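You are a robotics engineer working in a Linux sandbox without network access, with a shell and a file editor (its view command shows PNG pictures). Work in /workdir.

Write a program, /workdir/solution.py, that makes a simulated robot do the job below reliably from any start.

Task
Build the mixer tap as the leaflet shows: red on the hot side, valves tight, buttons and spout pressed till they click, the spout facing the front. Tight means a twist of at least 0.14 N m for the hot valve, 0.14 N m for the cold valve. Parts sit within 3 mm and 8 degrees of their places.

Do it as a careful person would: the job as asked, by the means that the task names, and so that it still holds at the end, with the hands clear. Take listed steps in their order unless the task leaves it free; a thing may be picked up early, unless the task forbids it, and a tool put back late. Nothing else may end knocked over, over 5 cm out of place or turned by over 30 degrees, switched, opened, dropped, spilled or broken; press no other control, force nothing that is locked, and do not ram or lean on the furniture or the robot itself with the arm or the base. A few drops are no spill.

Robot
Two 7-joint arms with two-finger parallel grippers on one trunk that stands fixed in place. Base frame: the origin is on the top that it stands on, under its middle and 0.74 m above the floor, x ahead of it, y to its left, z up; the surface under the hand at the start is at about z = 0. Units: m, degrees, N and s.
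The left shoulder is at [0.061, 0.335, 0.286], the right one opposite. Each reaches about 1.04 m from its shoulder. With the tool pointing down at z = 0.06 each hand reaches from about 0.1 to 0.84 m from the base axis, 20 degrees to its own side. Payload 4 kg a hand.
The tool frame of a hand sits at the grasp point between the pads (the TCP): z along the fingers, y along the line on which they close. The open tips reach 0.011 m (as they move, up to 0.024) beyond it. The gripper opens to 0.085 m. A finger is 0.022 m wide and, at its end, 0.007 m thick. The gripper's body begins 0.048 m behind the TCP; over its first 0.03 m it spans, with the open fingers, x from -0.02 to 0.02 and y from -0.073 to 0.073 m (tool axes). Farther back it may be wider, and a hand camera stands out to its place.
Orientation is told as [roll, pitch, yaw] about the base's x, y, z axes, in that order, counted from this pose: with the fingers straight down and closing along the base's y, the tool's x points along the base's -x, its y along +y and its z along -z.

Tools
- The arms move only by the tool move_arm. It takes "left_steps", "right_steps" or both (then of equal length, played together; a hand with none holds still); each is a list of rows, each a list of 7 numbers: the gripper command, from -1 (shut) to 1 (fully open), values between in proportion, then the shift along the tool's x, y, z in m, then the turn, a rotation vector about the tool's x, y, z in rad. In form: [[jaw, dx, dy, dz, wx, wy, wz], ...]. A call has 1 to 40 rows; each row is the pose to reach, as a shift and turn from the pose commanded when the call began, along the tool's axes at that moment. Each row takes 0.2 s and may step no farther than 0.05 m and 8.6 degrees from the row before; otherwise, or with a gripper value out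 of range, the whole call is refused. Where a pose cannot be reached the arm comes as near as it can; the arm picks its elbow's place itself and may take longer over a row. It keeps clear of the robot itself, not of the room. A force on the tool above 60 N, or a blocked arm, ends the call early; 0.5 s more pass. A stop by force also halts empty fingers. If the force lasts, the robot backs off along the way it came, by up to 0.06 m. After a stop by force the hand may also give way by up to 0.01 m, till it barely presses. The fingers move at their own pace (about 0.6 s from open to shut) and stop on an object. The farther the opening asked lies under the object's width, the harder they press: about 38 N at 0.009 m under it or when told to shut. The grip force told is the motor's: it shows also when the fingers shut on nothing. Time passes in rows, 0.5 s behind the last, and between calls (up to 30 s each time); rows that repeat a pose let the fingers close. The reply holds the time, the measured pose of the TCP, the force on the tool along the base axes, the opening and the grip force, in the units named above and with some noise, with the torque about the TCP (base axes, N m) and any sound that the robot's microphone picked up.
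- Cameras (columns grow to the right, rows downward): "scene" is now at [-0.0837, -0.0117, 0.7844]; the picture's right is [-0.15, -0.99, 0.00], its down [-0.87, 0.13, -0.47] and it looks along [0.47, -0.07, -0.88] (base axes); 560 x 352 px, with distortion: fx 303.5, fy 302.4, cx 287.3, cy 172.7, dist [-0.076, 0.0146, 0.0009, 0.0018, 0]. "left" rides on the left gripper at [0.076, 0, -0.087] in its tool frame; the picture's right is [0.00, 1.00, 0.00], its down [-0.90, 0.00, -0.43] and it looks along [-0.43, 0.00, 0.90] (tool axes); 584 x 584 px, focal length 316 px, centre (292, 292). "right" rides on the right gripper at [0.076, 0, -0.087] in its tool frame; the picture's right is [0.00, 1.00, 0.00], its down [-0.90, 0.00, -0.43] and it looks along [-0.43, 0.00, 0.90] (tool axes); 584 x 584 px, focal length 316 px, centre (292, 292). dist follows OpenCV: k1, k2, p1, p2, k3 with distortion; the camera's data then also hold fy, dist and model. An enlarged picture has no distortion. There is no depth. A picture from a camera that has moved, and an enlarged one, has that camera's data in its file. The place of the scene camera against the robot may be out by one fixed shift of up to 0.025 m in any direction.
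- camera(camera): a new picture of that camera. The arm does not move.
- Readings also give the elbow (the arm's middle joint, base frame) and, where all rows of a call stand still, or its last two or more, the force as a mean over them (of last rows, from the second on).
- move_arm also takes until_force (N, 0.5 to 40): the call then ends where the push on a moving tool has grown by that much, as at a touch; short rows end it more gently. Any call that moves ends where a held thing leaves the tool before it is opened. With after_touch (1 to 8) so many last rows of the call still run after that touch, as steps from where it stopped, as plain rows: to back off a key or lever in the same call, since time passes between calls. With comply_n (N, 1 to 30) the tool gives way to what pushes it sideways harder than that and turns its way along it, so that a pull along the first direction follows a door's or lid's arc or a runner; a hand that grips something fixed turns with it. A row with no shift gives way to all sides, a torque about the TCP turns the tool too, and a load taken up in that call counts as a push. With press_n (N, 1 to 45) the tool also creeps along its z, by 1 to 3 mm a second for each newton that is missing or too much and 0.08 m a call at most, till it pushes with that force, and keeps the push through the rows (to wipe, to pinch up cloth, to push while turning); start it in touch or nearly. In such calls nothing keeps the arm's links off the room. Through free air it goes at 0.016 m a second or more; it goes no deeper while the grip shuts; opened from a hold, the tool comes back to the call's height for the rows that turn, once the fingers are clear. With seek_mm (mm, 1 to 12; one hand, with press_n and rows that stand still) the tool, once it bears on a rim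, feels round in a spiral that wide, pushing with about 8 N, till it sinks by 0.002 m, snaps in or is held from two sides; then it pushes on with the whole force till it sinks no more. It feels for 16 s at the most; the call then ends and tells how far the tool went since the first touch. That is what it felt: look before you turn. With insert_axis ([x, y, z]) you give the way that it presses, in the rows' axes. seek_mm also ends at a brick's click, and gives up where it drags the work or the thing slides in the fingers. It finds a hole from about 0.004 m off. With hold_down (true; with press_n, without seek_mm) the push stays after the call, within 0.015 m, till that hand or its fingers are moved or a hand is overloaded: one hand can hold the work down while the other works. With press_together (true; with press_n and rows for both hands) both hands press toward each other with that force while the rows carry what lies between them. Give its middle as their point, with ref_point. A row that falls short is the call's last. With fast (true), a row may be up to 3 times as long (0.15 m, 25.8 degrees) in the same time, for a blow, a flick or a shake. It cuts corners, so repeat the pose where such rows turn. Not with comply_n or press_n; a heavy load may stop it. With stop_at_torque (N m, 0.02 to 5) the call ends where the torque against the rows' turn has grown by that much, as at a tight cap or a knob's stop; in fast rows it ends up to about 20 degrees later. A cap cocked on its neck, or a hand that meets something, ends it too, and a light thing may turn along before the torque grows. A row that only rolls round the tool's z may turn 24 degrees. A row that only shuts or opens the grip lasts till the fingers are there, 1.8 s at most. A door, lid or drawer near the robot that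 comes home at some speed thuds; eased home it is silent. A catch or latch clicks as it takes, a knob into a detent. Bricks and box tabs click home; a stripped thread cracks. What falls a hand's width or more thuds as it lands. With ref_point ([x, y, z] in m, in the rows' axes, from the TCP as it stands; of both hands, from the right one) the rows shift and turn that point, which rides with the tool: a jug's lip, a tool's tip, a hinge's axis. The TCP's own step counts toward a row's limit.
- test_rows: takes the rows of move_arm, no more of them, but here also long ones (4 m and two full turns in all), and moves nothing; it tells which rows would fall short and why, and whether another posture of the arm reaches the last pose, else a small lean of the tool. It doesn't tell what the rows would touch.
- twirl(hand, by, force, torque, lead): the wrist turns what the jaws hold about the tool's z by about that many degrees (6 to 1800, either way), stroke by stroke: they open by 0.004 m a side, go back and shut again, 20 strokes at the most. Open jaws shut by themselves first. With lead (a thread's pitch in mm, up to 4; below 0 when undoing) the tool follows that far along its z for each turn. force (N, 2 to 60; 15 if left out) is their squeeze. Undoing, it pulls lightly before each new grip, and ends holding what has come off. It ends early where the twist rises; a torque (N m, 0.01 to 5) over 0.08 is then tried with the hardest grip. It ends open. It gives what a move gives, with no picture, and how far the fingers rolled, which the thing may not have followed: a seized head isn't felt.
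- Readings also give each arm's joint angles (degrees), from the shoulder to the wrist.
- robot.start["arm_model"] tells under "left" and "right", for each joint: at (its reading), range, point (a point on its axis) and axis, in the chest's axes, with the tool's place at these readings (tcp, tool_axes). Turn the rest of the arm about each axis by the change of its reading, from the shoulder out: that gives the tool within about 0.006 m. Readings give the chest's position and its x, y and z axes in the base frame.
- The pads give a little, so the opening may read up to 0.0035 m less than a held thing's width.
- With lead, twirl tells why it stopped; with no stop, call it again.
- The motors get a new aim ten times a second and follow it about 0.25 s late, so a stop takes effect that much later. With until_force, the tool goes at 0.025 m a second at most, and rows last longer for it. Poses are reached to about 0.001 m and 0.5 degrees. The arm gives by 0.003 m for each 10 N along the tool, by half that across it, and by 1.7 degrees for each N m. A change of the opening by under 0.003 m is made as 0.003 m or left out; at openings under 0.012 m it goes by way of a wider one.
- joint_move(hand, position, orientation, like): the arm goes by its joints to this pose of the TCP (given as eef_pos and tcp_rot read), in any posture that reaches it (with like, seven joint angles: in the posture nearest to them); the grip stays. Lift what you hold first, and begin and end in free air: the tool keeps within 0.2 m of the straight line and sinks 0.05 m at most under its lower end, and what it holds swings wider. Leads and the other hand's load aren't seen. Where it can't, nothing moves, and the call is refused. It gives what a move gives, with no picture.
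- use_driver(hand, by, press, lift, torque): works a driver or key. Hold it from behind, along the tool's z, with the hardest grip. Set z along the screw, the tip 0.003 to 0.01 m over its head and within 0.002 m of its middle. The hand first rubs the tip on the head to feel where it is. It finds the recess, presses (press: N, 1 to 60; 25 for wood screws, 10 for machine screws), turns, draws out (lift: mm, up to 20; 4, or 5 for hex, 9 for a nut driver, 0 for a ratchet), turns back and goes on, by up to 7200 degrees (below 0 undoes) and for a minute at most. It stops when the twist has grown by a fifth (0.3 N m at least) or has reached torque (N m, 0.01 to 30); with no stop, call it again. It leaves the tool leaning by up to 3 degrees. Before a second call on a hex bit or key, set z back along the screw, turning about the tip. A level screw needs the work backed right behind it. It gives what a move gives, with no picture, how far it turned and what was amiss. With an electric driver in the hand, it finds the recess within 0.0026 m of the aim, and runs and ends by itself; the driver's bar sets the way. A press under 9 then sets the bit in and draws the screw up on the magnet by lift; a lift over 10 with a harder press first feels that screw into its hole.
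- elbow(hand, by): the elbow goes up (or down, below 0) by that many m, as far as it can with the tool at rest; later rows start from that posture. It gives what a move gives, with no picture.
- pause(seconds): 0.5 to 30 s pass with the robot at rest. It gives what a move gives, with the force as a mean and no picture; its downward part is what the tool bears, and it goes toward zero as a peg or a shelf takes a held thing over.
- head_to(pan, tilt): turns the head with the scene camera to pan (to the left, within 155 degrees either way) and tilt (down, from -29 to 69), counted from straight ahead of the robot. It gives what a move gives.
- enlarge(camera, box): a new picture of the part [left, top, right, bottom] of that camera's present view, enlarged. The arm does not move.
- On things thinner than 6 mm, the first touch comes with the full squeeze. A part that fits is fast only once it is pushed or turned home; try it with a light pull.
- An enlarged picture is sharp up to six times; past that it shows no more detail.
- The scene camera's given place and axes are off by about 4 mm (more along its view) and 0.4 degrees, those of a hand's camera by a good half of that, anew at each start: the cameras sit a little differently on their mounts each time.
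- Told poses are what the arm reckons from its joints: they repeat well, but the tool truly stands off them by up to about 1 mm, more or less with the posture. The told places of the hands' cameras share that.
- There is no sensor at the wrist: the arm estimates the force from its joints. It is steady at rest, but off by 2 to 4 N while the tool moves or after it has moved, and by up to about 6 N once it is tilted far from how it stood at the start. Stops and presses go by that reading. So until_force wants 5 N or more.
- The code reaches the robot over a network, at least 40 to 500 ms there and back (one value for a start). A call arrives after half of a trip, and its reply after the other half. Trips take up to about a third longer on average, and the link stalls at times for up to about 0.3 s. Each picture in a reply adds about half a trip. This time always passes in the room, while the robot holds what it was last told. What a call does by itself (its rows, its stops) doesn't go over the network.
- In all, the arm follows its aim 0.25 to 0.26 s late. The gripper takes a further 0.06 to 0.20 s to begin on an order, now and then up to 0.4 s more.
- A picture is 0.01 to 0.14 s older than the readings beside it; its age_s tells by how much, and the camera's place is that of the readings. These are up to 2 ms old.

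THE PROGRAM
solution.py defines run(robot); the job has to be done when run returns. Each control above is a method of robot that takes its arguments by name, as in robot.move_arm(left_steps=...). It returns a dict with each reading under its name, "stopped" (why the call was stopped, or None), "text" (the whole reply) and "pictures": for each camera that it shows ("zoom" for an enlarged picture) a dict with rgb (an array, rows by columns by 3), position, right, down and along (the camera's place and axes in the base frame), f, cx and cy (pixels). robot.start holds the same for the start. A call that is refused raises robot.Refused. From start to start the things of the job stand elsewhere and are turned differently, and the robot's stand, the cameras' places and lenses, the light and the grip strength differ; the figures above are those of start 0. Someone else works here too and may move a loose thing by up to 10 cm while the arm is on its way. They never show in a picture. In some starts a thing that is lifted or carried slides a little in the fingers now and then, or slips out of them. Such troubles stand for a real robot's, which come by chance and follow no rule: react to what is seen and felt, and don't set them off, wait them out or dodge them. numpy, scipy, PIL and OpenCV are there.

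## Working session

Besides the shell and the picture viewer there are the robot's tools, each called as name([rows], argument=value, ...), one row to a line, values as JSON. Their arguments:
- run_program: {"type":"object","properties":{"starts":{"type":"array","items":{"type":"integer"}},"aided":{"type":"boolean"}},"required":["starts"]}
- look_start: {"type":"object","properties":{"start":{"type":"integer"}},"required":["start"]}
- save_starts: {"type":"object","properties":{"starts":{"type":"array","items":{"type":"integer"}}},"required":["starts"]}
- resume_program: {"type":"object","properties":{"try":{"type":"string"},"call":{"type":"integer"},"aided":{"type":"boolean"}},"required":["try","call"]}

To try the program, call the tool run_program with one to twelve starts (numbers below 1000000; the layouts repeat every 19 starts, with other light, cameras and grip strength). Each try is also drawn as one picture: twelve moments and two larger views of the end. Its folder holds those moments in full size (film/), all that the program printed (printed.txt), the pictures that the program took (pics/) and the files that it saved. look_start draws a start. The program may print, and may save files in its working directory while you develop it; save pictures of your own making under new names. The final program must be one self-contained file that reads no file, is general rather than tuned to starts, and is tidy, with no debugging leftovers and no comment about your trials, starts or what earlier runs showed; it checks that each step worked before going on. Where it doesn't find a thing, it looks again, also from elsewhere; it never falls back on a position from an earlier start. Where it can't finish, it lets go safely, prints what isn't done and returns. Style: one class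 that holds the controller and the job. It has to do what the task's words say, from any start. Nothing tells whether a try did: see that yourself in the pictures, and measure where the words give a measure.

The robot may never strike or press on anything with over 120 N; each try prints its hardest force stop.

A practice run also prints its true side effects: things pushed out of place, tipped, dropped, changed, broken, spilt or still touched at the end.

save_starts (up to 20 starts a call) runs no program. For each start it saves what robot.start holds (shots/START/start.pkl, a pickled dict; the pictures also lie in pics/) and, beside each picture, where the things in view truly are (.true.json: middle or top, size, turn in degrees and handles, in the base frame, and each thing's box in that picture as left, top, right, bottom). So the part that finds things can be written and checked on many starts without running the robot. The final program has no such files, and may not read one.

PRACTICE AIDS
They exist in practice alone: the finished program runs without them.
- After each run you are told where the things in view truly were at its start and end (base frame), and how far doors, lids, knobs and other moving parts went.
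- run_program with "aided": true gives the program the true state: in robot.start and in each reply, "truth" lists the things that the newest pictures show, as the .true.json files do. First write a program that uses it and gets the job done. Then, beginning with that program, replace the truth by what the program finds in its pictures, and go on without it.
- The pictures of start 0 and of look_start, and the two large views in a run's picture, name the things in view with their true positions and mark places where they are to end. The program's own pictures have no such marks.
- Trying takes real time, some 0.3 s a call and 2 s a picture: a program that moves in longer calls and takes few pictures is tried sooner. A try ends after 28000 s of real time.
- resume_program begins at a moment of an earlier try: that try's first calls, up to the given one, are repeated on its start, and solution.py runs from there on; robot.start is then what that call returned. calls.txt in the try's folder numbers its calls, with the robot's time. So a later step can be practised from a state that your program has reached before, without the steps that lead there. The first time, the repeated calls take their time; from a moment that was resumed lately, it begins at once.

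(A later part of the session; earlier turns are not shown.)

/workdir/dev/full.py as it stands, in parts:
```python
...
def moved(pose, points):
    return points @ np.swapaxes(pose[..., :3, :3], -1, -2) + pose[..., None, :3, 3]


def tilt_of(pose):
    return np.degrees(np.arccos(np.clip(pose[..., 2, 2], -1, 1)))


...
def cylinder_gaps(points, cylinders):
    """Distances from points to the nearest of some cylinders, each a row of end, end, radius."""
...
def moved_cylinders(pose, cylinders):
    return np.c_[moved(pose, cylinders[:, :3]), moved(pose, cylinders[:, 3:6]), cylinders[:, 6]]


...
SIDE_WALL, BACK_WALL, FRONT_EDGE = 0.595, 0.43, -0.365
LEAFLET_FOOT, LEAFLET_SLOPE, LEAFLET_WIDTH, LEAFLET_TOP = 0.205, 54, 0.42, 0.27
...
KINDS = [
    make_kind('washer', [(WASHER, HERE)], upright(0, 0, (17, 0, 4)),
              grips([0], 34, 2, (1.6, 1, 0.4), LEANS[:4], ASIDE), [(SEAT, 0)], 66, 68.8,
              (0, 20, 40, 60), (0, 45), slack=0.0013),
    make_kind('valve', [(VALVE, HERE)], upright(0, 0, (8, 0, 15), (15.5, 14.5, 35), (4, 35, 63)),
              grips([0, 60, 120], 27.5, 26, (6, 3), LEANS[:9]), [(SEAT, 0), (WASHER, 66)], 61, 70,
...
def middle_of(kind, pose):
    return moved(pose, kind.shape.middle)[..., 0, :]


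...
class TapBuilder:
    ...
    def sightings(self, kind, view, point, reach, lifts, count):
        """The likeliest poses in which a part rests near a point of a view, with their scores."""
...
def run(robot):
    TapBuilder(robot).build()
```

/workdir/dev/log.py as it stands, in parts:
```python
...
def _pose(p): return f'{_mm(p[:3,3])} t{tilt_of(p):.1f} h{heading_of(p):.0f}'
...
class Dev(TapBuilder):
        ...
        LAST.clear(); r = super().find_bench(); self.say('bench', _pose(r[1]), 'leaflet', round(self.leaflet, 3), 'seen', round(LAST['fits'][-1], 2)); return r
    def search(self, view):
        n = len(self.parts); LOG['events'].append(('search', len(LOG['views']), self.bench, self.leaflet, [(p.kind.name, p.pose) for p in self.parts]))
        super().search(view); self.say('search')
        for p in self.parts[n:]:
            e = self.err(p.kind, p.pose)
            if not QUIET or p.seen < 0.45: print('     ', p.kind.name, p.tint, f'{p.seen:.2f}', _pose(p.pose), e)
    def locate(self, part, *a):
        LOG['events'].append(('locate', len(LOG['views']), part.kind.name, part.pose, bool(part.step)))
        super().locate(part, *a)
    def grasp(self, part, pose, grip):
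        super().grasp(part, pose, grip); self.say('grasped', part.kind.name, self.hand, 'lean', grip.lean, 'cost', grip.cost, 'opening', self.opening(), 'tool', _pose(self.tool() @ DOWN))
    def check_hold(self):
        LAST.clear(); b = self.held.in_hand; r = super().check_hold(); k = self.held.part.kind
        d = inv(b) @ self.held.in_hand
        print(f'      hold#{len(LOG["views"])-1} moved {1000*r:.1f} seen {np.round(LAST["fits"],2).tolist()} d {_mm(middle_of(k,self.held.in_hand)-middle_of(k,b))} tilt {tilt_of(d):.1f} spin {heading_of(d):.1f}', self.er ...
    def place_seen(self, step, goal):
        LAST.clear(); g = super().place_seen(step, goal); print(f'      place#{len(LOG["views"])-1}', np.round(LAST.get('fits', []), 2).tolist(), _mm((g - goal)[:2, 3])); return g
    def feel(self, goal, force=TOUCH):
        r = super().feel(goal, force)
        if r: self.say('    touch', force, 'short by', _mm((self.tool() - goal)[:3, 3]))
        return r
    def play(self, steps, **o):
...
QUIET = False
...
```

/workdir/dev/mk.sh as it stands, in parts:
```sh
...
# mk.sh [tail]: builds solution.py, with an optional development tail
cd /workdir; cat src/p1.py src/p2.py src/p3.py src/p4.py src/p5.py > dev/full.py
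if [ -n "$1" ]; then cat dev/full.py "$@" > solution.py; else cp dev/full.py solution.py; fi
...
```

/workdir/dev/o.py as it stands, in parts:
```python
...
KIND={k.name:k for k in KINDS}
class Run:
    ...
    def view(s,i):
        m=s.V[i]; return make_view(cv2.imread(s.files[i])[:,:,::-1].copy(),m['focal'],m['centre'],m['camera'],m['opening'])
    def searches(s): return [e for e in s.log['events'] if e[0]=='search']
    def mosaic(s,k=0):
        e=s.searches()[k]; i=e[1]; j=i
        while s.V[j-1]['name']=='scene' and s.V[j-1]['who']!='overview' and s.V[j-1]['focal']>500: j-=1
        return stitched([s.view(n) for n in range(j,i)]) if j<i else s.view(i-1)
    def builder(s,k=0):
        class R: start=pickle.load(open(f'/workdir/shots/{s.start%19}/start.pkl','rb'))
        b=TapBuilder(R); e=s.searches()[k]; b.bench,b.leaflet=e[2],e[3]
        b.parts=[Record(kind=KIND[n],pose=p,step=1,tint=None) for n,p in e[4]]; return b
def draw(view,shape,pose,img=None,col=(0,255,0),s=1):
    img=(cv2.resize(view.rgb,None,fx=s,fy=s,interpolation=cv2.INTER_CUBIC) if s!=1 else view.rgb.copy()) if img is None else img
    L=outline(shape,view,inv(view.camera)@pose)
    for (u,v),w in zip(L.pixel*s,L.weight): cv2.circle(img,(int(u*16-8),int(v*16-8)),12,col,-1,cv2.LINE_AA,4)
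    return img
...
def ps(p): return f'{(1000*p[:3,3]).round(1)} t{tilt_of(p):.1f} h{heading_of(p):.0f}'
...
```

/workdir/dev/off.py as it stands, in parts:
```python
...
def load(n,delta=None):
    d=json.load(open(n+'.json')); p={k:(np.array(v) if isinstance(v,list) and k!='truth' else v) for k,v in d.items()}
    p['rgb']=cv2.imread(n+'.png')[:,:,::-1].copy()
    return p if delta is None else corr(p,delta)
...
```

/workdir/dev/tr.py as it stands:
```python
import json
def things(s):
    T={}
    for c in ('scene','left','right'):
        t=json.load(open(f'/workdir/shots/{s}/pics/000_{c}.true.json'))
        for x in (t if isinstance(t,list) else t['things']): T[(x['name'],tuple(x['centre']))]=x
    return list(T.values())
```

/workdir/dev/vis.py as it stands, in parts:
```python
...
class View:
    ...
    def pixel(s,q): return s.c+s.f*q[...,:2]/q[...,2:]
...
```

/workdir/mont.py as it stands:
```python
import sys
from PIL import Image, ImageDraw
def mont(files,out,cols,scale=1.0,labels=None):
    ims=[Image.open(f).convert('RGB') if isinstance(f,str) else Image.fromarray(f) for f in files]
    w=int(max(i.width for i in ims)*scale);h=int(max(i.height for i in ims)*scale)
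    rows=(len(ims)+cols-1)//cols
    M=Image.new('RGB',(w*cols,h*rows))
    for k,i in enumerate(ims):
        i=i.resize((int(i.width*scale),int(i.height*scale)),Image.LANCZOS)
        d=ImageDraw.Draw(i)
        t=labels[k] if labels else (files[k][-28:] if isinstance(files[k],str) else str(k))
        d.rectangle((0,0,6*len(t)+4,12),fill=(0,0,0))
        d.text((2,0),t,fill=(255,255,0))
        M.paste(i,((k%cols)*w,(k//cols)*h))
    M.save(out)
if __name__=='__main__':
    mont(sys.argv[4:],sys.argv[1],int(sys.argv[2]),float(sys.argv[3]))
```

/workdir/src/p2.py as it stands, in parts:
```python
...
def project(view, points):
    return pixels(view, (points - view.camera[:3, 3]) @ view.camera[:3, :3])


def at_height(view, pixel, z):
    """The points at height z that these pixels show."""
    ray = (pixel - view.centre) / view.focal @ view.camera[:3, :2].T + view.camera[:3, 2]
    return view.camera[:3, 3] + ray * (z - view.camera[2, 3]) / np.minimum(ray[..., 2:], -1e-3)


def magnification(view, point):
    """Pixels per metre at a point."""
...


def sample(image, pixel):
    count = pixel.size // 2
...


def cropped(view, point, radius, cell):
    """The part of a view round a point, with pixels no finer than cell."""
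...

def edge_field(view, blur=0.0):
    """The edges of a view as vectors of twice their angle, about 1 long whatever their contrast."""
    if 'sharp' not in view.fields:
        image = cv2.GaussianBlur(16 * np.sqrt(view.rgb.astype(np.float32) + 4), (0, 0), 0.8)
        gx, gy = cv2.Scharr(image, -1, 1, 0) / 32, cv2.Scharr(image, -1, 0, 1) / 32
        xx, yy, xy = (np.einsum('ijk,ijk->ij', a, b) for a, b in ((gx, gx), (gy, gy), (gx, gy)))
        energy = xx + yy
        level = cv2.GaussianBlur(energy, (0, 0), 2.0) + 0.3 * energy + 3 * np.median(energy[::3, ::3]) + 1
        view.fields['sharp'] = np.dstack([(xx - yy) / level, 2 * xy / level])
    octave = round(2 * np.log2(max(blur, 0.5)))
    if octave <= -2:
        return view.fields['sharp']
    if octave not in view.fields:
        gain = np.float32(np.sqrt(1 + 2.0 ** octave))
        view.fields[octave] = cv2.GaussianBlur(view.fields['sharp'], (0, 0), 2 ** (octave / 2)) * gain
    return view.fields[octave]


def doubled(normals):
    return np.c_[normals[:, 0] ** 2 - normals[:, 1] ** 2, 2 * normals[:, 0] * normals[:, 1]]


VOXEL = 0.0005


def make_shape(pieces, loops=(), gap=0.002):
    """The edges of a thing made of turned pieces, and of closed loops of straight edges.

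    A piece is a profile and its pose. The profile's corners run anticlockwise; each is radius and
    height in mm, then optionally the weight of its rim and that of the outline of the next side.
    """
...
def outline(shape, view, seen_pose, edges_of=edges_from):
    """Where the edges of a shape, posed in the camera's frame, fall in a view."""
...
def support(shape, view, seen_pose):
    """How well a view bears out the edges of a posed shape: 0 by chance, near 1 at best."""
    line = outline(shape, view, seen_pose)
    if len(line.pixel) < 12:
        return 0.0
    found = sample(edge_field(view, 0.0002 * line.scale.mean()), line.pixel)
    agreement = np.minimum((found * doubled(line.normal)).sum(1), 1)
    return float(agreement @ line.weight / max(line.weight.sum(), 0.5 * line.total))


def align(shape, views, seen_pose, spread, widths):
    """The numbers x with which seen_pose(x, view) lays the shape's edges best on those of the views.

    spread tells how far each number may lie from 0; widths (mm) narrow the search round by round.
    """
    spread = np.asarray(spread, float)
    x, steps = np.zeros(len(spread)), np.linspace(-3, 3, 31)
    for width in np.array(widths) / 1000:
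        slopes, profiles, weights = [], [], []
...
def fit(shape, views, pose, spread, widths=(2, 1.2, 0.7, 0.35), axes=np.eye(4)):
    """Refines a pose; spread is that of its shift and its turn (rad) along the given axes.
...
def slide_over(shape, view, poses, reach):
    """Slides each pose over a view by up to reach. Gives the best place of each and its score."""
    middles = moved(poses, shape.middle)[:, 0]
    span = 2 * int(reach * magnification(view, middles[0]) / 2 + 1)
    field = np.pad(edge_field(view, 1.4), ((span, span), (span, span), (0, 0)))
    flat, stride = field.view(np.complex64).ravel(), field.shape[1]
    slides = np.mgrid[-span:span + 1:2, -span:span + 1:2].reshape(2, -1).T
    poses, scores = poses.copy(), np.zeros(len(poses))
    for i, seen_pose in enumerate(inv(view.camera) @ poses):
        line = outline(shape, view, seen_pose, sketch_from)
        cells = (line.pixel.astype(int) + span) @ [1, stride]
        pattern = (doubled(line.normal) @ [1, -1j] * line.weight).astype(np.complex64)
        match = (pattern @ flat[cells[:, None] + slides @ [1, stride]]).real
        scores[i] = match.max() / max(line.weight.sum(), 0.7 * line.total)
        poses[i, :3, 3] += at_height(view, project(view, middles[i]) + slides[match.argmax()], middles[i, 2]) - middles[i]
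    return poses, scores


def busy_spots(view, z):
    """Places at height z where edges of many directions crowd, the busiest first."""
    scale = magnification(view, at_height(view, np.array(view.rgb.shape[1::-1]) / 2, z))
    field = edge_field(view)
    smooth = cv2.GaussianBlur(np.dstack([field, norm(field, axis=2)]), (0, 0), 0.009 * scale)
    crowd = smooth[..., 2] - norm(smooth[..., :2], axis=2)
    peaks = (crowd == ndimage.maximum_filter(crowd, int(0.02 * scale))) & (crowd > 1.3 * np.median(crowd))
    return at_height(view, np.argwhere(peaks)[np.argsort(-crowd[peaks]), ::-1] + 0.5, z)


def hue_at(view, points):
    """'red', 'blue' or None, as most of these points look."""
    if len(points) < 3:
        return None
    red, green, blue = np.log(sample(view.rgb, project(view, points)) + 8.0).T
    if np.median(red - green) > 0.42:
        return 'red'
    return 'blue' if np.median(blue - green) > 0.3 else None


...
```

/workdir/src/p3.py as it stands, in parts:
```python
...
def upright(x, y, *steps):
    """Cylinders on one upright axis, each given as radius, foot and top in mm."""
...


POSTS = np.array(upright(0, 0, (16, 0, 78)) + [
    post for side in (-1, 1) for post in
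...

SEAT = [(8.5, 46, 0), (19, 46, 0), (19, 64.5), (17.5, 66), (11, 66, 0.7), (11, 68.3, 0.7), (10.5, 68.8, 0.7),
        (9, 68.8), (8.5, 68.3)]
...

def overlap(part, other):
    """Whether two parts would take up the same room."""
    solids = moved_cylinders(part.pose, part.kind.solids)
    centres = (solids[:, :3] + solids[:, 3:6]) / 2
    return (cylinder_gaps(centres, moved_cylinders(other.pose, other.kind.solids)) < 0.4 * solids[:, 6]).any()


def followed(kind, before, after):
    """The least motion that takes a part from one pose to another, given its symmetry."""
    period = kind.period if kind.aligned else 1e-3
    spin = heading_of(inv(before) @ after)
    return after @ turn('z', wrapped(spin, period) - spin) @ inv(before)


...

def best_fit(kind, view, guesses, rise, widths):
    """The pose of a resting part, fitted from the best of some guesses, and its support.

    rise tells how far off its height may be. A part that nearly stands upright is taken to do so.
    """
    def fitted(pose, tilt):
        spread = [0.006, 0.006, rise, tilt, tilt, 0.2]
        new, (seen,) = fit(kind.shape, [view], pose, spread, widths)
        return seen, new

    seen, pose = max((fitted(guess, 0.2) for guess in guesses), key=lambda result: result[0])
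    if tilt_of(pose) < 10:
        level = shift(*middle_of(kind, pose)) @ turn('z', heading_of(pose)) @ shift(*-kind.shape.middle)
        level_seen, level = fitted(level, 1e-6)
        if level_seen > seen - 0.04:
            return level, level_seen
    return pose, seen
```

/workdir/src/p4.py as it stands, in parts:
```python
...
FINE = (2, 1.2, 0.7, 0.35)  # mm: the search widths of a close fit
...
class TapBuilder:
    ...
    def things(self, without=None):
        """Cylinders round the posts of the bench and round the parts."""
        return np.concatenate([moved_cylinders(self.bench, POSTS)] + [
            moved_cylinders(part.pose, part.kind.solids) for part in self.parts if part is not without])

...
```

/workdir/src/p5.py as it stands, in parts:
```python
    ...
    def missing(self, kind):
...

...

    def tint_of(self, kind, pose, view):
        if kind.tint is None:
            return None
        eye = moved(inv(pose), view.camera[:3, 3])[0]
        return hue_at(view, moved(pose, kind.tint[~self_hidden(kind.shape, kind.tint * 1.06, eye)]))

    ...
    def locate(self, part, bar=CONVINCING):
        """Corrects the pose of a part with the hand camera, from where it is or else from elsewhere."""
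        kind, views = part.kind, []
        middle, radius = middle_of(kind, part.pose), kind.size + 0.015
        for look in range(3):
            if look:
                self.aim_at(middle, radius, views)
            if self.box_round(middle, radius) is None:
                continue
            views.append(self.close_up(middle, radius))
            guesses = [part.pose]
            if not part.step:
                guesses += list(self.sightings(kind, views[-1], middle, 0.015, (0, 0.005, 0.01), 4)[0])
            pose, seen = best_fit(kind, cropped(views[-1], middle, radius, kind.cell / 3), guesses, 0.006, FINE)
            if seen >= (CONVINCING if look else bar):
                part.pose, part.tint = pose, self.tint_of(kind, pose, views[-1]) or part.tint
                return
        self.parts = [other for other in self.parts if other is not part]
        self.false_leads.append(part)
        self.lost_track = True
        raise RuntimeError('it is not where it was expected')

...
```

```bash
cd /workdir; python3 - <<'EOF'
p=open('src/p2.py').read()
old=p[p.index('def edge_field'):p.index("    octave = round")]
new='''def gradients(view):
    """The gradients of a view as vectors of twice their angle, and their energy."""
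    image = cv2.GaussianBlur(16 * np.sqrt(view.rgb.astype(np.float32) + 4), (0, 0), 0.8)
    gx, gy = cv2.Scharr(image, -1, 1, 0) / 32, cv2.Scharr(image, -1, 0, 1) / 32
    xx, yy, xy = (np.einsum('ijk,ijk->ij', a, b) for a, b in ((gx, gx), (gy, gy), (gx, gy)))
    return np.dstack([xx - yy, 2 * xy]), xx + yy


def edge_field(view, blur=0.0):
    """The edges of a view as vectors of twice their angle, about 1 long whatever their contrast."""
    if 'sharp' not in view.fields:
        vectors, energy = gradients(view)
        level = cv2.GaussianBlur(energy, (0, 0), 2.0) + 0.3 * energy + 3 * np.median(energy[::3, ::3]) + 1
        view.fields['sharp'] = vectors / level[..., None]
'''
p=p.replace(old,new)
old=p[p.index('def busy_spots'):p.index("def hue_at")]
new='''def busy_spots(view, size, z=0.025):
    """Places at height z where bold edges of many directions crowd within size, the busiest first."""
    if 'bold' not in view.fields:
        vectors, energy = gradients(view)
        bold = np.dstack([vectors, energy]) / (energy[..., None] + 100)
        view.fields['bold'] = cv2.resize(bold, None, fx=0.25, fy=0.25, interpolation=cv2.INTER_AREA)
    scale = magnification(view, at_height(view, np.array(view.rgb.shape[1::-1]) / 2, z))
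    smooth = cv2.GaussianBlur(view.fields['bold'], (0, 0), min(0.65 * size, 0.03) * scale / 4)
    crowd = smooth[..., 2] - norm(smooth[..., :2], axis=2)
    peaks = crowd == ndimage.maximum_filter(crowd, 5)
    return at_height(view, 4 * np.argwhere(peaks)[np.argsort(-crowd[peaks]), ::-1] + 2, z)


'''
p=p.replace(old,new)
open('src/p2.py','w').write(p)
EOF
cat > dev/s1.py <<'EOF'
exec(open('/workdir/dev/o.py').read())
out={}
for n in sys.argv[2:]:
    r=Run(n); v=r.mosaic(); b=r.builder(); t0=time.process_time(); res=[]
    for kind in KINDS:
        spots=busy_spots(v,kind.size)
        x, y, _ = moved(inv(b.bench), spots).T
        on_leaflet = (x > LEAFLET_FOOT + 0.02) & (abs(y - b.leaflet) < LEAFLET_WIDTH / 2 + 0.03)
        spots = spots[(abs(y) < SIDE_WALL) & (x > FRONT_EDGE) & (x < BACK_WALL) & ~on_leaflet][:int(0.75/kind.size)+2]
        leads=[b.sightings(kind,v,s,0.75*kind.size,(0.002,),3) for s in spots]
        res.append(leads)
    out[n]=res; print(n,time.process_time()-t0)
pickle.dump(out,open(sys.argv[1],'wb'))
EOF
(python3 dev/s1.py /tmp/l1.pkl 009_start0 009_start1 009_start10 009_start16 010_start2 010_start3 & python3 dev/s1.py /tmp/l2.pkl 010_start4 010_start7 010_start13 010_start14 010_start15 010_start17; wait) 
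cat > dev/s2.py <<'EOF'
exec(open('/workdir/dev/o.py').read())
L={**pickle.load(open('/tmp/l1.pkl','rb')),**pickle.load(open('/tmp/l2.pkl','rb'))}
def label(v,T,kind,pose,bench):
    m=project(v,middle_of(kind,pose)); best=min(T,key=lambda t:norm(project(v,np.array(t['centre']))-m))
    d=norm(project(v,np.array(best['centre']))-m)/1.3
    nm=best['name'].split()[-1]
    if nm==kind.name and d<(12 if nm!='spout' else 30): return f"**t{best['tilt']}"
    l=moved(inv(bench),middle_of(kind,pose))[0]
    return nm[:3] if d<25 and nm not in('board','body') else 'BODY' if abs(l[0])<.06 and abs(l[1])<.13 else '-'
for n in list(L)[:int(sys.argv[1])]:
    r=Run(n); v=r.mosaic(); T=true_things(r.start); b=r.builder(); print(n)
    for kind,leads in zip(KINDS,L[n]):
        o=[]
        for poses,sc in sorted(leads,key=lambda l:-l[1][0])[:7]:
            near = cropped(v, middle_of(kind, poses[0]), kind.size + 0.01, kind.cell / 2)
            f=[fit(kind.shape,[near],p,[.003,.003,.0005,.05,.05,.1],(1.6,1.1,.8)) for p in poses]
            p,s=max(f,key=lambda x:x[1][0])
            o.append(f"{label(v,T,kind,p,b.bench)} {sc[0]:.2f}/{s[0]:.2f} t{tilt_of(p):.0f}")
        print(' ',kind.name[:4],' | '.join(o))
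EOF
python3 dev/s2.py 5
```

```text
010_start4 46.861323647
010_start7 53.080325880000004
010_start13 59.19901413799998
010_start14 69.00270407299999
010_start15 69.950395496
010_start17 70.836517405
009_start0 48.795253347
009_start1 52.722961622999996
009_start10 63.53315640400001
009_start16 66.270058224
010_start2 68.86605710400002
010_start3 69.91194280999997
009_start0
  wash **t0 1.30/0.86 t0 | **t0 1.30/0.86 t0 | **t0 1.29/0.87 t0 | rin 0.97/0.63 t0 | - 0.93/0.66 t56 | - 0.84/0.63 t63 | but 0.84/0.57 t1
  valv **t0 1.07/0.84 t1 | **t0 1.05/0.82 t1 | was 0.81/0.48 t1 | was 0.81/0.46 t0 | rin 0.63/0.43 t109 | BODY 0.62/0.42 t72 | BODY 0.55/0.40 t71
  cove BODY 0.91/0.51 t178 | rin 0.88/0.51 t31 | BODY 0.85/0.53 t177 | was 0.75/0.44 t21 | **t24 0.74/0.61 t23 | was 0.71/0.40 t28 | - 0.70/0.34 t88
  hand - 0.58/0.00 t45 | - 0.54/0.30 t46 | **t0 0.54/0.54 t2 | - 0.52/0.30 t45 | **t45 0.50/0.49 t45 | rin 0.48/0.29 t45 | - 0.46/0.25 t45
  butt was 1.16/0.70 t24 | was 1.15/0.70 t24 | was 1.13/0.71 t25 | was 1.13/0.71 t25 | **t0 1.13/0.76 t0 | **t0 1.01/0.69 t1 | BODY 0.77/0.52 t3
  ring **t0 1.00/0.76 t0 | BODY 0.91/0.57 t159 | BODY 0.86/0.54 t162 | was 0.79/0.49 t161 | was 0.76/0.47 t158 | - 0.63/0.47 t46 | val 0.60/0.38 t45
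  spou **t90 0.42/0.55 t89 | BODY 0.40/0.33 t92 | BODY 0.38/0.31 t91 | BODY 0.38/0.33 t92 | - 0.30/0.17 t90 | BODY 0.29/0.19 t90 | - 0.27/0.17 t92
009_start1
  wash **t0 1.33/0.88 t59 | **t0 1.26/0.87 t59 | **t0 1.26/0.87 t59 | rin 0.94/0.63 t1 | - 0.93/0.67 t56 | rin 0.93/0.63 t1 | - 0.91/0.68 t62
  valv **t0 1.11/0.83 t1 | **t0 1.03/0.85 t2 | was 0.81/0.48 t1 | was 0.80/0.50 t0 | cov 0.68/0.41 t107 | rin 0.59/0.39 t71 | BODY 0.58/0.37 t2
  cove BODY 0.89/0.55 t178 | BODY 0.89/0.52 t178 | rin 0.79/0.48 t16 | **t0 0.73/0.54 t1 | was 0.71/0.39 t28 | **t90 0.71/0.52 t85 | was 0.68/0.40 t26
  hand **t0 0.63/0.59 t2 | **t0 0.60/0.51 t1 | - 0.55/0.00 t45 | cov 0.54/0.28 t47 | - 0.53/0.29 t47 | - 0.51/0.31 t48 | but 0.47/0.33 t1
  butt was 1.19/0.76 t25 | was 1.17/0.76 t25 | **t0 1.15/0.77 t27 | was 1.13/0.74 t25 | was 1.12/0.74 t25 | **t0 1.00/0.70 t1 | BODY 0.77/0.52 t3
  ring **t0 0.95/0.71 t1 | BODY 0.89/0.54 t161 | BODY 0.88/0.55 t161 | was 0.76/0.49 t178 | was 0.71/0.41 t15 | cov 0.63/0.46 t156 | - 0.60/0.46 t46
  spou **t90 0.43/0.52 t90 | BODY 0.41/0.32 t93 | BODY 0.40/0.33 t91 | BODY 0.39/0.33 t92 | - 0.30/0.19 t87 | BODY 0.30/0.20 t89 | - 0.27/0.20 t93
009_start10
  wash **t0 1.32/0.86 t58 | **t0 1.32/0.83 t0 | rin 0.94/0.62 t0 | rin 0.94/0.62 t0 | - 0.91/0.68 t63 | - 0.89/0.65 t61 | - 0.88/0.66 t62
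  valv **t0 1.07/0.84 t1 | **t0 1.04/0.84 t2 | was 0.83/0.48 t1 | was 0.81/0.47 t1 | rin 0.59/0.41 t71 | BODY 0.59/0.38 t2 | BODY 0.56/0.41 t71
  cove BODY 0.89/0.56 t178 | BODY 0.87/0.54 t178 | rin 0.79/0.50 t11 | was 0.72/0.41 t29 | **t16 0.71/0.48 t14 | was 0.70/0.40 t28 | **t90 0.68/0.57 t90
  hand cov 0.62/0.39 t47 | - 0.60/0.31 t46 | - 0.60/0.00 t45 | **t0 0.58/0.58 t1 | - 0.54/0.29 t47 | - 0.53/0.30 t46 | **t36 0.53/0.45 t43
  butt was 1.15/0.70 t25 | was 1.14/0.72 t25 | was 1.13/0.72 t25 | **t0 1.12/0.77 t1 | was 1.12/0.71 t25 | **t0 0.98/0.68 t1 | BODY 0.72/0.51 t3
  ring **t0 0.96/0.74 t2 | BODY 0.89/0.56 t160 | BODY 0.86/0.55 t159 | was 0.77/0.48 t179 | was 0.77/0.47 t179 | cov 0.67/0.43 t159 | cov 0.64/0.48 t44
  spou BODY 0.40/0.33 t92 | **t90 0.39/0.38 t91 | BODY 0.39/0.32 t93 | BODY 0.35/0.27 t90 | - 0.29/0.22 t90 | - 0.28/0.21 t90 | - 0.28/0.20 t91
009_start16
  wash **t0 1.29/0.87 t0 | **t0 1.27/0.88 t58 | - 0.93/0.71 t61 | rin 0.92/0.61 t0 | rin 0.91/0.61 t0 | cov 0.84/0.59 t62 | - 0.82/0.66 t63
  valv **t0 1.04/0.84 t2 | **t0 1.01/0.82 t1 | was 0.80/0.48 t1 | was 0.80/0.49 t1 | BODY 0.58/0.36 t2 | rin 0.58/0.39 t71 | BODY 0.53/0.41 t71
  cove BODY 0.88/0.52 t178 | BODY 0.85/0.52 t178 | rin 0.75/0.48 t15 | **t90 0.71/0.47 t86 | was 0.69/0.41 t30 | was 0.69/0.40 t30 | **t90 0.56/0.57 t89
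  hand **t0 0.61/0.58 t1 | - 0.55/0.35 t44 | - 0.55/0.00 t45 | - 0.54/0.33 t47 | cov 0.53/0.37 t47 | **t0 0.53/0.49 t1 | but 0.47/0.33 t179
  butt **t0 1.14/0.80 t26 | was 1.14/0.78 t25 | was 1.13/0.78 t25 | was 1.13/0.79 t25 | was 1.12/0.79 t25 | **t0 0.94/0.67 t1 | BODY 0.72/0.52 t3
  ring **t0 0.90/0.69 t0 | BODY 0.87/0.57 t161 | BODY 0.86/0.53 t161 | was 0.74/0.47 t179 | was 0.71/0.45 t162 | - 0.63/0.50 t41 | - 0.62/0.47 t45
  spou **t90 0.39/0.34 t91 | BODY 0.38/0.38 t90 | BODY 0.36/0.31 t91 | BODY 0.36/0.32 t93 | - 0.34/0.15 t90 | BODY 0.31/0.15 t90 | - 0.31/0.17 t90
010_start2
  wash **t0 1.28/0.88 t58 | **t0 1.23/0.84 t0 | - 1.18/0.88 t58 | - 1.14/0.95 t58 | - 1.12/0.89 t58 | - 1.08/0.88 t58 | - 0.95/0.69 t61
  valv **t0 1.03/0.81 t2 | **t0 1.02/0.84 t1 | was 0.83/0.48 t0 | was 0.79/0.53 t2 | rin 0.61/0.38 t107 | BODY 0.59/0.43 t71 | BODY 0.56/0.46 t71
  cove rin 0.89/0.54 t31 | BODY 0.88/0.56 t178 | BODY 0.86/0.57 t22 | was 0.76/0.47 t28 | **t0 0.72/0.54 t1 | **t0 0.72/0.47 t1 | was 0.70/0.40 t30
  hand - 0.60/0.29 t45 | - 0.58/0.40 t48 | - 0.58/0.37 t47 | **t37 0.52/0.43 t46 | - 0.51/0.36 t46 | - 0.51/0.26 t47 | - 0.50/0.31 t46
  butt was 1.19/0.80 t25 | was 1.18/0.80 t25 | was 1.12/0.74 t26 | was 1.10/0.74 t26 | **t0 1.07/0.76 t0 | **t0 1.07/0.76 t0 | **t0 1.02/0.69 t1
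  ring **t0 1.01/0.76 t0 | BODY 0.86/0.57 t159 | was 0.82/0.55 t179 | BODY 0.82/0.54 t160 | was 0.73/0.49 t179 | cov 0.65/0.46 t160 | cov 0.65/0.41 t15
  spou **t90 0.48/0.53 t91 | BODY 0.43/0.35 t88 | BODY 0.41/0.40 t90 | BODY 0.38/0.32 t92 | - 0.37/0.32 t95 | - 0.30/0.19 t90 | but 0.27/0.31 t88
```

```bash
cd /workdir; cat > /tmp/p.py <<'EOF'
exec(open('/workdir/dev/o.py').read())
import cProfile,pstats
r=Run('009_start0'); v=r.mosaic(); b=r.builder()
def f():
  for kind in KINDS:
    t=time.process_time(); w=time.time()
    for s in busy_spots(v,kind.size)[:int(0.75/kind.size)+2]: b.sightings(kind,v,s,0.75*kind.size,(0.002,),3)
    print(kind.name,round(time.process_time()-t,1),round(time.time()-w,1),len(kind.shape.sketches))
cProfile.run('f()','/tmp/prof'); pstats.Stats('/tmp/prof').sort_stats('tottime').print_stats(8)
EOF
python3 /tmp/p.py 2>&1 | grep -v "^$" | cut -c1-150; nproc; env | grep -i thread
```

```text
washer 1.6 0.9 182
valve 2.1 1.1 153
cover 1.9 1.0 190
handle 8.9 4.5 407
button 2.1 1.0 237
ring 3.3 1.7 268
spout 3.1 1.6 96
Sun Dec 27 09:00:48 2026    /tmp/prof
         1829462 function calls in 11.689 seconds
   Ordered by: internal time
   List reduced from 203 to 8 due to restriction <8>
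   ncalls  tottime  percall  cumtime  percall filename:lineno(function)
      226    3.872    0.017   10.245    0.045 <string>:445(slide_over)
    19540    1.421    0.000    4.606    0.000 <string>:372(outline)
     1533    1.068    0.001    1.249    0.001 <string>:341(self_hidden)
   127801    0.939    0.000    0.939    0.000 {method 'reduce' of 'numpy.ufunc' objects}
    58846    0.488    0.000    0.488    0.000 <string>:200(pixels)
      226    0.455    0.002    1.071    0.005 <string>:771(floor)
    19540    0.240    0.000    2.549    0.000 <string>:363(sketch_from)
2
```

```bash
cd /workdir; python3 - <<'EOF'
p=open('src/p2.py').read()
old=p[p.index('def doubled'):p.index("VOXEL =")]
new='''def doubled(normals):
    return np.stack([normals[:, 0] ** 2 - normals[:, 1] ** 2, 2 * normals[:, 0] * normals[:, 1]], 1)


def pattern_of(line):
    """What an outline expects of the edge field, less what mere straight lines would give."""
    expected = doubled(line.normal)
    expected -= line.weight @ expected / (line.weight.sum() + 1e-9)
    return expected * line.weight[:, None] / max(line.weight.sum(), 0.6 * line.total, 1e-9)


'''
p=p.replace(old,new)
old=p[p.index("    found = sample(edge_field(view, 0.0002"):p.index("def align")]
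new='''    found = sample(edge_field(view, 0.0002 * line.scale.mean()), line.pixel)
    return float((found / np.maximum(norm(found, axis=1), 1)[:, None] * pattern_of(line)).sum())


'''
p=p.replace(old,new)
old=p[p.index("    field = np.pad(edge_field(view, 1.4)"):p.index("def busy_spots")]
new='''    field = np.pad(edge_field(view, 1.4), ((span, span), (span, span), (0, 0))).view(np.complex64)[..., 0]
    windows = np.lib.stride_tricks.sliding_window_view(field, (2 * span + 1,) * 2)[..., ::2, ::2]
    slides, scores = np.zeros((len(poses), 2)), np.zeros(len(poses))
    for i, seen_pose in enumerate(inv(view.camera) @ poses):
        line = outline(shape, view, seen_pose, sketch_from)
        columns, rows = line.pixel.astype(int).T
        match = np.einsum('i,ijk', (pattern_of(line) @ [1, -1j]).astype(np.complex64), windows[rows, columns]).real
        scores[i], slides[i] = match.max(), np.unravel_index(match.argmax(), match.shape)[::-1]
    poses = poses.copy()
    poses[:, :3, 3] += at_height(view, project(view, middles) + 2 * slides - span, middles[:, 2:]) - middles
    return poses, scores


'''
p=p.replace(old,new)
open('src/p2.py','w').write(p)
EOF
python3 /tmp/p.py 2>&1 | grep -v "^$" | cut -c1-150 | head -16
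export OPENBLAS_NUM_THREADS=1; (python3 dev/s1.py /tmp/l1.pkl 009_start0 009_start1 009_start10 009_start16 010_start2 010_start3 & python3 dev/s1.py /tmp/l2.pkl 010_start4 010_start7 010_start13 010_start14 010_start15 010_start17; wait) | tr '\n' ' '
cat > dev/s3.py <<'EOF'
exec(open('/workdir/dev/s2.py').read().split('for n in list')[0])
from collections import defaultdict
R=defaultdict(list)
for n in L:
    r=Run(n); v=r.mosaic(); T=true_things(r.start); b=r.builder()
    for kind,leads in zip(KINDS,L[n]):
        for rank,(poses,sc) in enumerate(sorted(leads,key=lambda l:-l[1][0])[:14]):
            near = cropped(v, middle_of(kind, poses[0]), kind.size + 0.01, kind.cell / 2)
            f=[fit(kind.shape,[near],p,[.003,.003,.0005,.05,.05,.1],(1.6,1.1,.8)) for p in poses]
            p,s=max(f,key=lambda x:x[1][0]); lab=label(v,T,kind,p,b.bench)
            R[kind.name,lab[:2] if lab[0]=='*' else lab].append((s[0],rank,outline(kind.shape,near,inv(near.camera)@p).total,tilt_of(p),n,lab))
for k in KINDS:
    print(k.name)
    for (kn,lab),x in R.items():
        if kn==k.name:
            s=np.array([a[0] for a in x]); m=max(x) if lab!='**' else min(x)
            print(f'   {lab:5s} n{len(x)} min {s.min():.2f} med {np.median(s):.2f} max {s.max():.2f} ranks {min(a[1] for a in x)}..{max(a[1] for a in x)} w {np.median([a[2] for a in x]):.0f}  extreme t{m[3]:.0f} {m[4]} {m[5]}')
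EOF
python3 dev/s3.py
```

```text
washer 1.4 1.4 182
valve 1.9 1.9 153
cover 1.8 1.8 190
handle 5.9 5.9 407
button 0.9 0.9 237
ring 1.0 1.0 268
spout 1.5 1.5 96
Sun Dec 27 09:01:23 2026    /tmp/prof
         1712242 function calls in 14.432 seconds
   Ordered by: internal time
   List reduced from 212 to 8 due to restriction <8>
   ncalls  tottime  percall  cumtime  percall filename:lineno(function)
    20221    3.565    0.000    3.565    0.000 {built-in method numpy._core._multiarray_umath.c_einsum}
      226    1.943    0.009   12.788    0.057 <string>:451(slide_over)
    19540    1.774    0.000    5.665    0.000 <string>:379(outline)
     1533    1.260    0.001    1.485    0.001 <string>:348(self_hidden)
010_start4 12.330703417999999 010_start7 9.906498492999999 010_start13 10.813801416 010_start14 11.041341285999998 010_start15 10.781629593999995 010_start17 11.211380107999993 009_start0 14.323902466 009_start1 11.607720797000002 009_start10 10.798919111999997 009_start16 11.618801715000004 010_start2 11.361398346999998 010_start3 11.912441709000007 washer
   **    n30 min 0.81 med 0.86 max 0.89 ranks 0..3 w 132  extreme t0 010_start3 **t0
   rin   n24 min 0.39 med 0.59 max 0.63 ranks 2..9 w 130  extreme t1 010_start7 rin
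   but   n24 min 0.47 med 0.54 max 0.61 ranks 2..7 w 135  extreme t0 010_start2 but
   BODY  n38 min 0.31 med 0.50 max 0.58 ranks 4..13 w 139  extreme t40 009_start10 BODY
   val   n24 min 0.38 med 0.41 max 0.47 ranks 9..13 w 136  extreme t40 010_start13 val
   cov   n27 min 0.27 med 0.39 max 0.52 ranks 6..13 w 137  extreme t19 010_start13 cov
   -     n1 min 0.26 med 0.26 max 0.26 ranks 12..12 w 131  extreme t0 009_start16 -
valve
   **    n24 min 0.78 med 0.82 max 0.85 ranks 0..1 w 181  extreme t2 010_start17 **t0
   was   n24 min 0.46 med 0.50 max 0.53 ranks 2..3 w 180  extreme t2 010_start15 was
   rin   n10 min 0.37 med 0.40 max 0.42 ranks 4..4 w 170  extreme t109 009_start0 rin
   BODY  n38 min 0.27 med 0.33 max 0.38 ranks 5..12 w 179  extreme t6 010_start4 BODY
   cov   n22 min 0.25 med 0.36 max 0.52 ranks 4..11 w 183  extreme t3 010_start13 cov
   -     n43 min 0.19 med 0.25 max 0.44 ranks 8..13 w 161  extreme t78 010_start4 -
   but   n5 min 0.28 med 0.33 max 0.37 ranks 5..8 w 180  extreme t73 010_start7 but
   han   n2 min 0.23 med 0.25 max 0.26 ranks 10..13 w 160  extreme t108 010_start7 han
cover
   BODY  n35 min 0.27 med 0.53 max 0.58 ranks 0..12 w 317  extreme t25 010_start3 BODY
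   rin   n11 min 0.42 med 0.48 max 0.54 ranks 0..2 w 353  extreme t32 010_start3 rin
   was   n29 min 0.27 med 0.40 max 0.47 ranks 3..11 w 359  extreme t30 010_start3 was
   **    n23 min 0.41 med 0.50 max 0.58 ranks 2..6 w 341  extreme t86 009_start16 **t90
   val   n23 min 0.26 med 0.29 max 0.34 ranks 6..12 w 353  extreme t21 010_start4 val
   -     n42 min 0.17 med 0.26 max 0.31 ranks 7..13 w 231  extreme t179 010_start3 -
   but   n3 min 0.24 med 0.26 max 0.27 ranks 10..13 w 322  extreme t45 010_start7 but
   han   n2 min 0.20 med 0.24 max 0.27 ranks 12..13 w 277  extreme t46 010_start3 han
handle
   **    n23 min 0.23 med 0.49 max 0.61 ranks 0..11 w 186  extreme t46 009_start0 **t45
   but   n13 min 0.28 med 0.32 max 0.33 ranks 1..4 w 184  extreme t180 010_start13 but
   BODY  n37 min 0.20 med 0.25 max 0.31 ranks 1..10 w 181  extreme t44 010_start2 BODY
   was   n24 min 0.22 med 0.28 max 0.30 ranks 2..8 w 186  extreme t180 010_start2 was
   cov   n22 min 0.17 med 0.21 max 0.26 ranks 4..12 w 187  extreme t30 010_start4 cov
   rin   n12 min 0.17 med 0.21 max 0.23 ranks 7..12 w 132  extreme t44 010_start14 rin
   -     n31 min 0.13 med 0.18 max 0.23 ranks 7..13 w 181  extreme t149 010_start17 -
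   val   n6 min 0.18 med 0.20 max 0.21 ranks 11..13 w 191  extreme t151 010_start15 val
button
   was   n48 min 0.69 med 0.73 max 0.80 ranks 0..5 w 141  extreme t25 010_start15 was
   **    n27 min 0.63 med 0.72 max 0.80 ranks 0..6 w 125  extreme t2 010_start14 **t0
   BODY  n34 min 0.38 med 0.50 max 0.59 ranks 6..13 w 129  extreme t3 010_start4 BODY
   rin   n21 min 0.37 med 0.42 max 0.44 ranks 7..12 w 131  extreme t26 010_start13 rin
   -     n2 min 0.33 med 0.35 max 0.38 ranks 10..13 w 130  extreme t22 010_start4 -
   cov   n12 min 0.33 med 0.37 max 0.42 ranks 10..13 w 137  extreme t25 010_start14 cov
   val   n22 min 0.39 med 0.44 max 0.48 ranks 7..13 w 133  extreme t26 010_start3 val
   han   n2 min 0.45 med 0.45 max 0.45 ranks 12..13 w 126  extreme t2 009_start16 han
ring
   **    n12 min 0.39 med 0.68 max 0.74 ranks 0..6 w 235  extreme t163 010_start7 **t0
   BODY  n46 min 0.29 med 0.49 max 0.58 ranks 0..10 w 213  extreme t160 010_start4 BODY
   was   n24 min 0.40 med 0.48 max 0.56 ranks 2..5 w 186  extreme t179 010_start13 was
   val   n24 min 0.31 med 0.33 max 0.39 ranks 5..9 w 233  extreme t46 010_start4 val
   cov   n25 min 0.23 med 0.40 max 0.49 ranks 2..11 w 206  extreme t160 010_start7 cov
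   -     n23 min 0.15 med 0.24 max 0.31 ranks 10..13 w 205  extreme t159 010_start13 -
   but   n13 min 0.21 med 0.25 max 0.27 ranks 11..13 w 201  extreme t16 010_start2 but
   han   n1 min 0.23 med 0.23 max 0.23 ranks 13..13 w 200  extreme t46 009_start1 han
spout
   **    n13 min 0.26 med 0.49 max 0.52 ranks 0..4 w 430  extreme t88 010_start3 **t90
   BODY  n40 min 0.12 med 0.32 max 0.36 ranks 0..7 w 440  extreme t89 010_start3 BODY
   -     n50 min 0.10 med 0.17 max 0.27 ranks 0..8 w 447  extreme t89 010_start15 -
   but   n2 min 0.15 med 0.17 max 0.19 ranks 6..7 w 446  extreme t87 010_start2 but
   cov   n1 min 0.19 med 0.19 max 0.19 ranks 8..8 w 448  extreme t90 010_start7 cov
   rin   n1 min 0.13 med 0.13 max 0.13 ranks 6..6 w 444  extreme t90 010_start13 rin
   was   n1 min 0.21 med 0.21 max 0.21 ranks 7..7 w 434  extreme t93 010_start13 was
```

```bash
cd /workdir; python3 - <<'EOF'
p=open('src/p5.py').read()
old=p[p.index('    def search'):p.index("    def tint_of")]
new='''    def search(self, view):
        """Adds the parts that a view shows to the known ones, the clearest first."""
        found = []
        for kind in filter(self.missing, KINDS):
            spots = busy_spots(view, kind.size)
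            x, y, _ = moved(inv(self.bench), spots).T
            on_leaflet = (x > LEAFLET_FOOT + 0.02) & (abs(y - self.leaflet) < LEAFLET_WIDTH / 2 + 0.03)
            spots = spots[(abs(y) < SIDE_WALL) & (x > FRONT_EDGE) & (x < BACK_WALL) & ~on_leaflet]
            leads = [self.sightings(kind, view, spot, kind.size, (0.002,), 3) for spot in spots[:int(0.7 / kind.size) + 3]]
            for guesses, _ in sorted(leads, key=lambda lead: -lead[1][0])[:12]:
                near = cropped(view, middle_of(kind, guesses[0]), kind.size + 0.01, kind.cell / 2)
                pose, seen = best_fit(kind, near, guesses, 0.0005, 0.05, (1.6, 1.1, 0.8))
                part = Record(kind=kind, pose=pose, tint=self.tint_of(kind, pose, near), step=None)
                on_boss = overlap(part, moved_cylinders(self.bench, BOSS_POSTS))
                found.append(((seen - 0.25) * np.sqrt(kind.size) * (0.3 if on_boss else 1), part))
        for evidence, part in sorted(found, key=lambda entry: -entry[0]):
            others = self.parts + [lead for lead in self.false_leads if lead.kind is part.kind]
            if evidence > 0.01 and self.missing(part.kind) and not any(overlap(part, solids_of(other)) for other in others):
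                self.parts.append(part)

'''
p=p.replace(old,new)
p=p.replace("guesses, 0.006, FINE)","guesses, 0.006, 0.2, FINE)")
open('src/p5.py','w').write(p)
p=open('src/p3.py').read()
old=p[p.index('def overlap'):p.index("def followed")]
new='''def solids_of(part):
    return moved_cylinders(part.pose, part.kind.solids)


def overlap(part, cylinders):
    """Whether a part would take up the same room as some cylinders."""
    solids = solids_of(part)
    return (cylinder_gaps((solids[:, :3] + solids[:, 3:6]) / 2, cylinders) < 0.6 * solids[:, 6]).any()


'''
p=p.replace(old,new)
p=p.replace("def best_fit(kind, view, guesses, rise, widths):","def best_fit(kind, view, guesses, rise, tip, widths):")
p=p.replace("rise tells how far off its height may be. A part","rise and tip tell how far off its height and its tilt (rad) may be. A part")
p=p.replace("fitted(guess, 0.2) for","fitted(guess, tip) for")
old=p[p.index('POSTS = np.array'):p.index("SEAT = [")]
new='''BOSS_POSTS = np.array(upright(0, 0, (16, 0, 78)) + [
    post for y in (-76, 76) for post in upright(0, y, (18.3, 0, 66), (11, 0, 68.8))]) / 1000
POSTS = np.r_[BOSS_POSTS, np.array([
    post for side in (-1, 1) for post in upright(-25, 185 * side, (15, 0, 21), (11, 0, 25))
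    + upright(50, 185 * side, (12.5, 0, 28.5)) + upright(60, 275 * side, (4, 0, 24))]) / 1000]

'''
p=p.replace(old,new)
open('src/p3.py','w').write(p)
p=open('src/p4.py').read()
p=p.replace("""        return np.concatenate([moved_cylinders(self.bench, POSTS)] + [
            moved_cylinders(part.pose, part.kind.solids) for part in self.parts if part is not without])""","""        return np.concatenate([moved_cylinders(self.bench, POSTS)]
                              + [solids_of(part) for part in self.parts if part is not without])""")
open('src/p4.py','w').write(p)
p=open('dev/log.py').read()
p=p.replace("rise, widths)","rise, tip, widths)").replace("if not QUIET or p.seen < 0.45: print('     ', p.kind.name, p.tint, f'{p.seen:.2f}', _pose(p.pose), e)","if not QUIET: print('     ', p.kind.name, p.tint, _pose(p.pose), e)")
open('dev/log.py','w').write(p)
EOF
cat > dev/s4.py <<'EOF'
exec(open('/workdir/dev/o.py').read())
for n in sys.argv[1:]:
    r=Run(n); v=r.mosaic(); T=true_things(r.start); b=r.builder(); t0=time.process_time(); b.search(v); o=[]
    for t in T:
        nm=t['name'].split()[-1]
        if nm not in KIND: continue
        c=[p for p in b.parts if p.kind.name==nm]
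        p=min(c,key=lambda p:norm(middle_of(p.kind,p.pose)-t['centre'])) if c else None
        e=1000*norm(middle_of(p.kind,p.pose)-t['centre']) if p else 999
        want={'hot':'red','cold':'blue'}.get(t['name'].split()[0])
        if e>(12 if nm!='spout' else 15) or abs(tilt_of(p.pose)-t['tilt'])>14 or p.tint!=want: o.append(f"{t['name']} e{e:.0f} t{tilt_of(p.pose) if p else 0:.0f}/{t['tilt']} {p and p.tint}")
    print(n,f'{time.process_time()-t0:.0f}s',o)
EOF
cat > dev/s4.sh <<'EOF'
export OPENBLAS_NUM_THREADS=1; cd /workdir; (python3 dev/s4.py 009_start0 009_start1 009_start10 009_start16 010_start2 010_start3 & python3 dev/s4.py 010_start4 010_start7 010_start13 010_start14 010_start15 010_start17; wait)
EOF
bash dev/s4.sh
```

```text
009_start0 21s ['cross handle e699 t0/45 None', 'cold button e4 t0/0 None']
009_start1 20s ['fibre washer e7 t59/0 None', 'valve cover e17 t84/90 None', 'fibre washer e7 t59/0 None', 'hot button e6 t27/0 None', 'cold button e4 t0/0 None']
009_start10 19s ['fibre washer e7 t58/0 None', 'cold valve e2 t0/0 None', 'cold button e3 t0/0 None']
009_start16 20s ['fibre washer e7 t58/0 None', 'hot button e6 t26/0 None', 'cold button e3 t0/0 None']
010_start2 18s ['cross handle e13 t16/13 None', 'fibre washer e8 t58/0 None', 'cross handle e705 t16/37 None', 'cold valve e2 t0/0 None', 'cold button e3 t0/0 None']
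010_start3 18s ['valve cover e7 t176/0 None', 'fibre washer e7 t60/0 None', 'cold valve e1 t0/0 None', 'cold button e7 t24/0 None']
010_start4 22s ['fibre washer e7 t59/0 None', 'fibre washer e8 t59/0 None', 'hot button e6 t25/0 None', 'cold button e6 t26/0 None']
010_start7 20s ['valve cover e32 t92/0 None', 'fibre washer e8 t59/0 None', 'cold valve e2 t0/0 None', 'cold button e7 t24/0 None']
010_start13 19s ['cross handle e644 t0/31 None', 'fibre washer e7 t59/0 None', 'spout ring e13 t0/0 None', 'cold valve e1 t0/0 None', 'cold button e3 t0/0 None']
010_start14 20s ['fibre washer e8 t61/0 None', 'fibre washer e7 t60/0 None', 'cold valve e2 t0/0 None', 'cold button e3 t0/0 None']
010_start15 19s ['fibre washer e8 t63/0 None', 'valve cover e9 t175/0 None', 'cross handle e636 t0/32 None', 'fibre washer e7 t59/0 None', 'valve cover e15 t24/23 None', 'cold valve e2 t0/0 None', 'cold button e3 t0/0 None']
010_start17 18s ['cold valve e1 t0/0 None', 'cold button e3 t0/0 None']
```

```bash
cd /workdir; export OPENBLAS_NUM_THREADS=1; python3 - <<'EOF'
exec(open('/workdir/dev/o.py').read())
ims=[];lab=[]
for n,nm,side in (('009_start0','handle',1),('010_start2','handle',-1),('010_start2','handle',1),('010_start13','handle',1),('010_start15','handle',1),('010_start7','cover',1),('010_start3','cover',1),('010_start15','cover',1),('010_start13','ring',-1),('009_start1','cover',1)):
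    r=Run(n); v=r.mosaic(); b=r.builder(); k=KIND[nm]
    t=[t for t in true_things(r.start) if t['name'].endswith(nm) and (t['centre'][1]-b.bench[1,3])*side>0][0]; c=np.array(t['centre'])
    S=busy_spots(v,k.size); d=norm(S[:,:2]-c[:2],axis=1)
    P,sc=b.sightings(k,v,S[d.argmin()],k.size,(0.002,),3)
    near=cropped(v,c,k.size+.01,k.cell/2); p,s=best_fit(k,near,P,.0005,.05,(1.6,1.1,.8))
    print(n,nm,t['tilt'],d.argmin(),round(d.min(),3),sc,tilt_of(P),round(s,2),ps(p),1000*(middle_of(k,p)-c))
    ims.append(cv2.resize(draw(near,k.shape,p,s=3),(300,300))); lab.append(n)
mont(ims,'/workdir/v/a.png',5,1,lab)
for n in ('009_start0','009_start1','009_start10','010_start3','010_start13','010_start14'):
    r=Run(n); v=r.mosaic(); o=[]
    for t in true_things(r.start):
        if t['name'].split()[0] in('hot','cold'):
            c=np.array(t['centre'])+[0,0,0.006]; 
            if 'valve' in t['name']: c=c+[-0.008,0,-0.003]
            R,G,B=np.log(sample(v.rgb,project(v,c[None]))[0]+8.); o.append(f"{t['name']} {R-G:.2f} {B-G:.2f}")
    R,G,B=np.log(sample(v.rgb,project(v,moved(r.builder().bench,np.array([[-.04,.25,.012]]))))[0]+8.)
    print(n,sorted(o),f'board {R-G:.2f} {B-G:.2f}')
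EOF
```

```text
009_start0 handle 45 7 0.013 [0.3  0.29 0.27] [150.  45.  30.] 0.21 [443.3 329.5  17.8] t45.4 h142 [-7.99 -1.68  8.14]
010_start2 handle 37 6 0.013 [0.38 0.37 0.37] [ 30.  45. 150.] 0.28 [ 460.  -257.7   27.5] t44.1 h-125 [-25.89   8.3   19.93]
010_start2 handle 13 4 0.011 [0.46 0.46 0.41] [15.  0. 15.] 0.47 [434.2 437.9  12.5] t16.2 h-158 [-6.87 -4.6  10.13]
010_start13 handle 31 6 0.013 [0.3  0.29 0.28] [ 30.  15. 150.] 0.3 [344.4 389.3  11.8] t17.1 h-179 [-6.09 -0.13  5.41]
010_start15 handle 32 6 0.01 [0.24 0.23 0.23] [45. 45. 30.] 0.27 [506.5 392.   14.6] t31.3 h-5 [-4.83 -2.32  6.29]
010_start7 cover 0 4 0.069 [0.58 0.42 0.42] [90. 90. 90.] 0.37 [300.9 371.7  38. ] t91.9 h41 [23.61 22.08  1.14]
010_start3 cover 0 10 0.016 [0.76 0.72 0.71] [ 15. 180.  15.] 0.48 [291.5 361.6  60.9] t175.5 h117 [-4.51 -4.92  1.45]
010_start15 cover 0 9 0.014 [0.71 0.71 0.68] [ 15. 180.   0.] 0.46 [289.9 360.4  60.9] t175.4 h110 [-6.17 -6.14  1.45]
010_start13 ring 0 15 0.022 [0.84 0.83 0.81] [ 0. 15. 15.] 0.67 [449.3 -53.5  21.9] t0.0 h0 [-7.66  1.47  9.91]
009_start1 cover 90 3 0.013 [0.67 0.55 0.54] [90. 90. 15.] 0.46 [445.5 338.2  34.9] t84.4 h50 [-8.57 -0.81 14.14]
009_start0 ['cold button -0.32 0.39', 'cold valve -0.47 0.49', 'hot button 0.94 -0.19', 'hot valve 1.20 -0.21'] board -0.07 -0.04
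009_start1 ['cold button -0.29 0.41', 'cold valve -0.48 0.51', 'hot button 0.95 -0.15', 'hot valve 1.19 -0.19'] board -0.05 0.01
009_start10 ['cold button -0.30 0.38', 'cold valve -0.44 0.47', 'hot button 1.00 -0.24', 'hot valve 1.27 -0.29'] board -0.04 -0.08
010_start3 ['cold button -0.30 0.39', 'cold valve -0.47 0.49', 'hot button 0.92 -0.17', 'hot valve 1.22 -0.19'] board -0.06 -0.01
010_start13 ['cold button -0.35 0.42', 'cold valve -0.51 0.52', 'hot button 0.94 -0.15', 'hot valve 1.19 -0.20'] board -0.10 0.00
010_start14 ['cold button -0.32 0.47', 'cold valve -0.46 0.55', 'hot button 0.98 -0.16', 'hot valve 1.25 -0.14'] board -0.06 0.01
```

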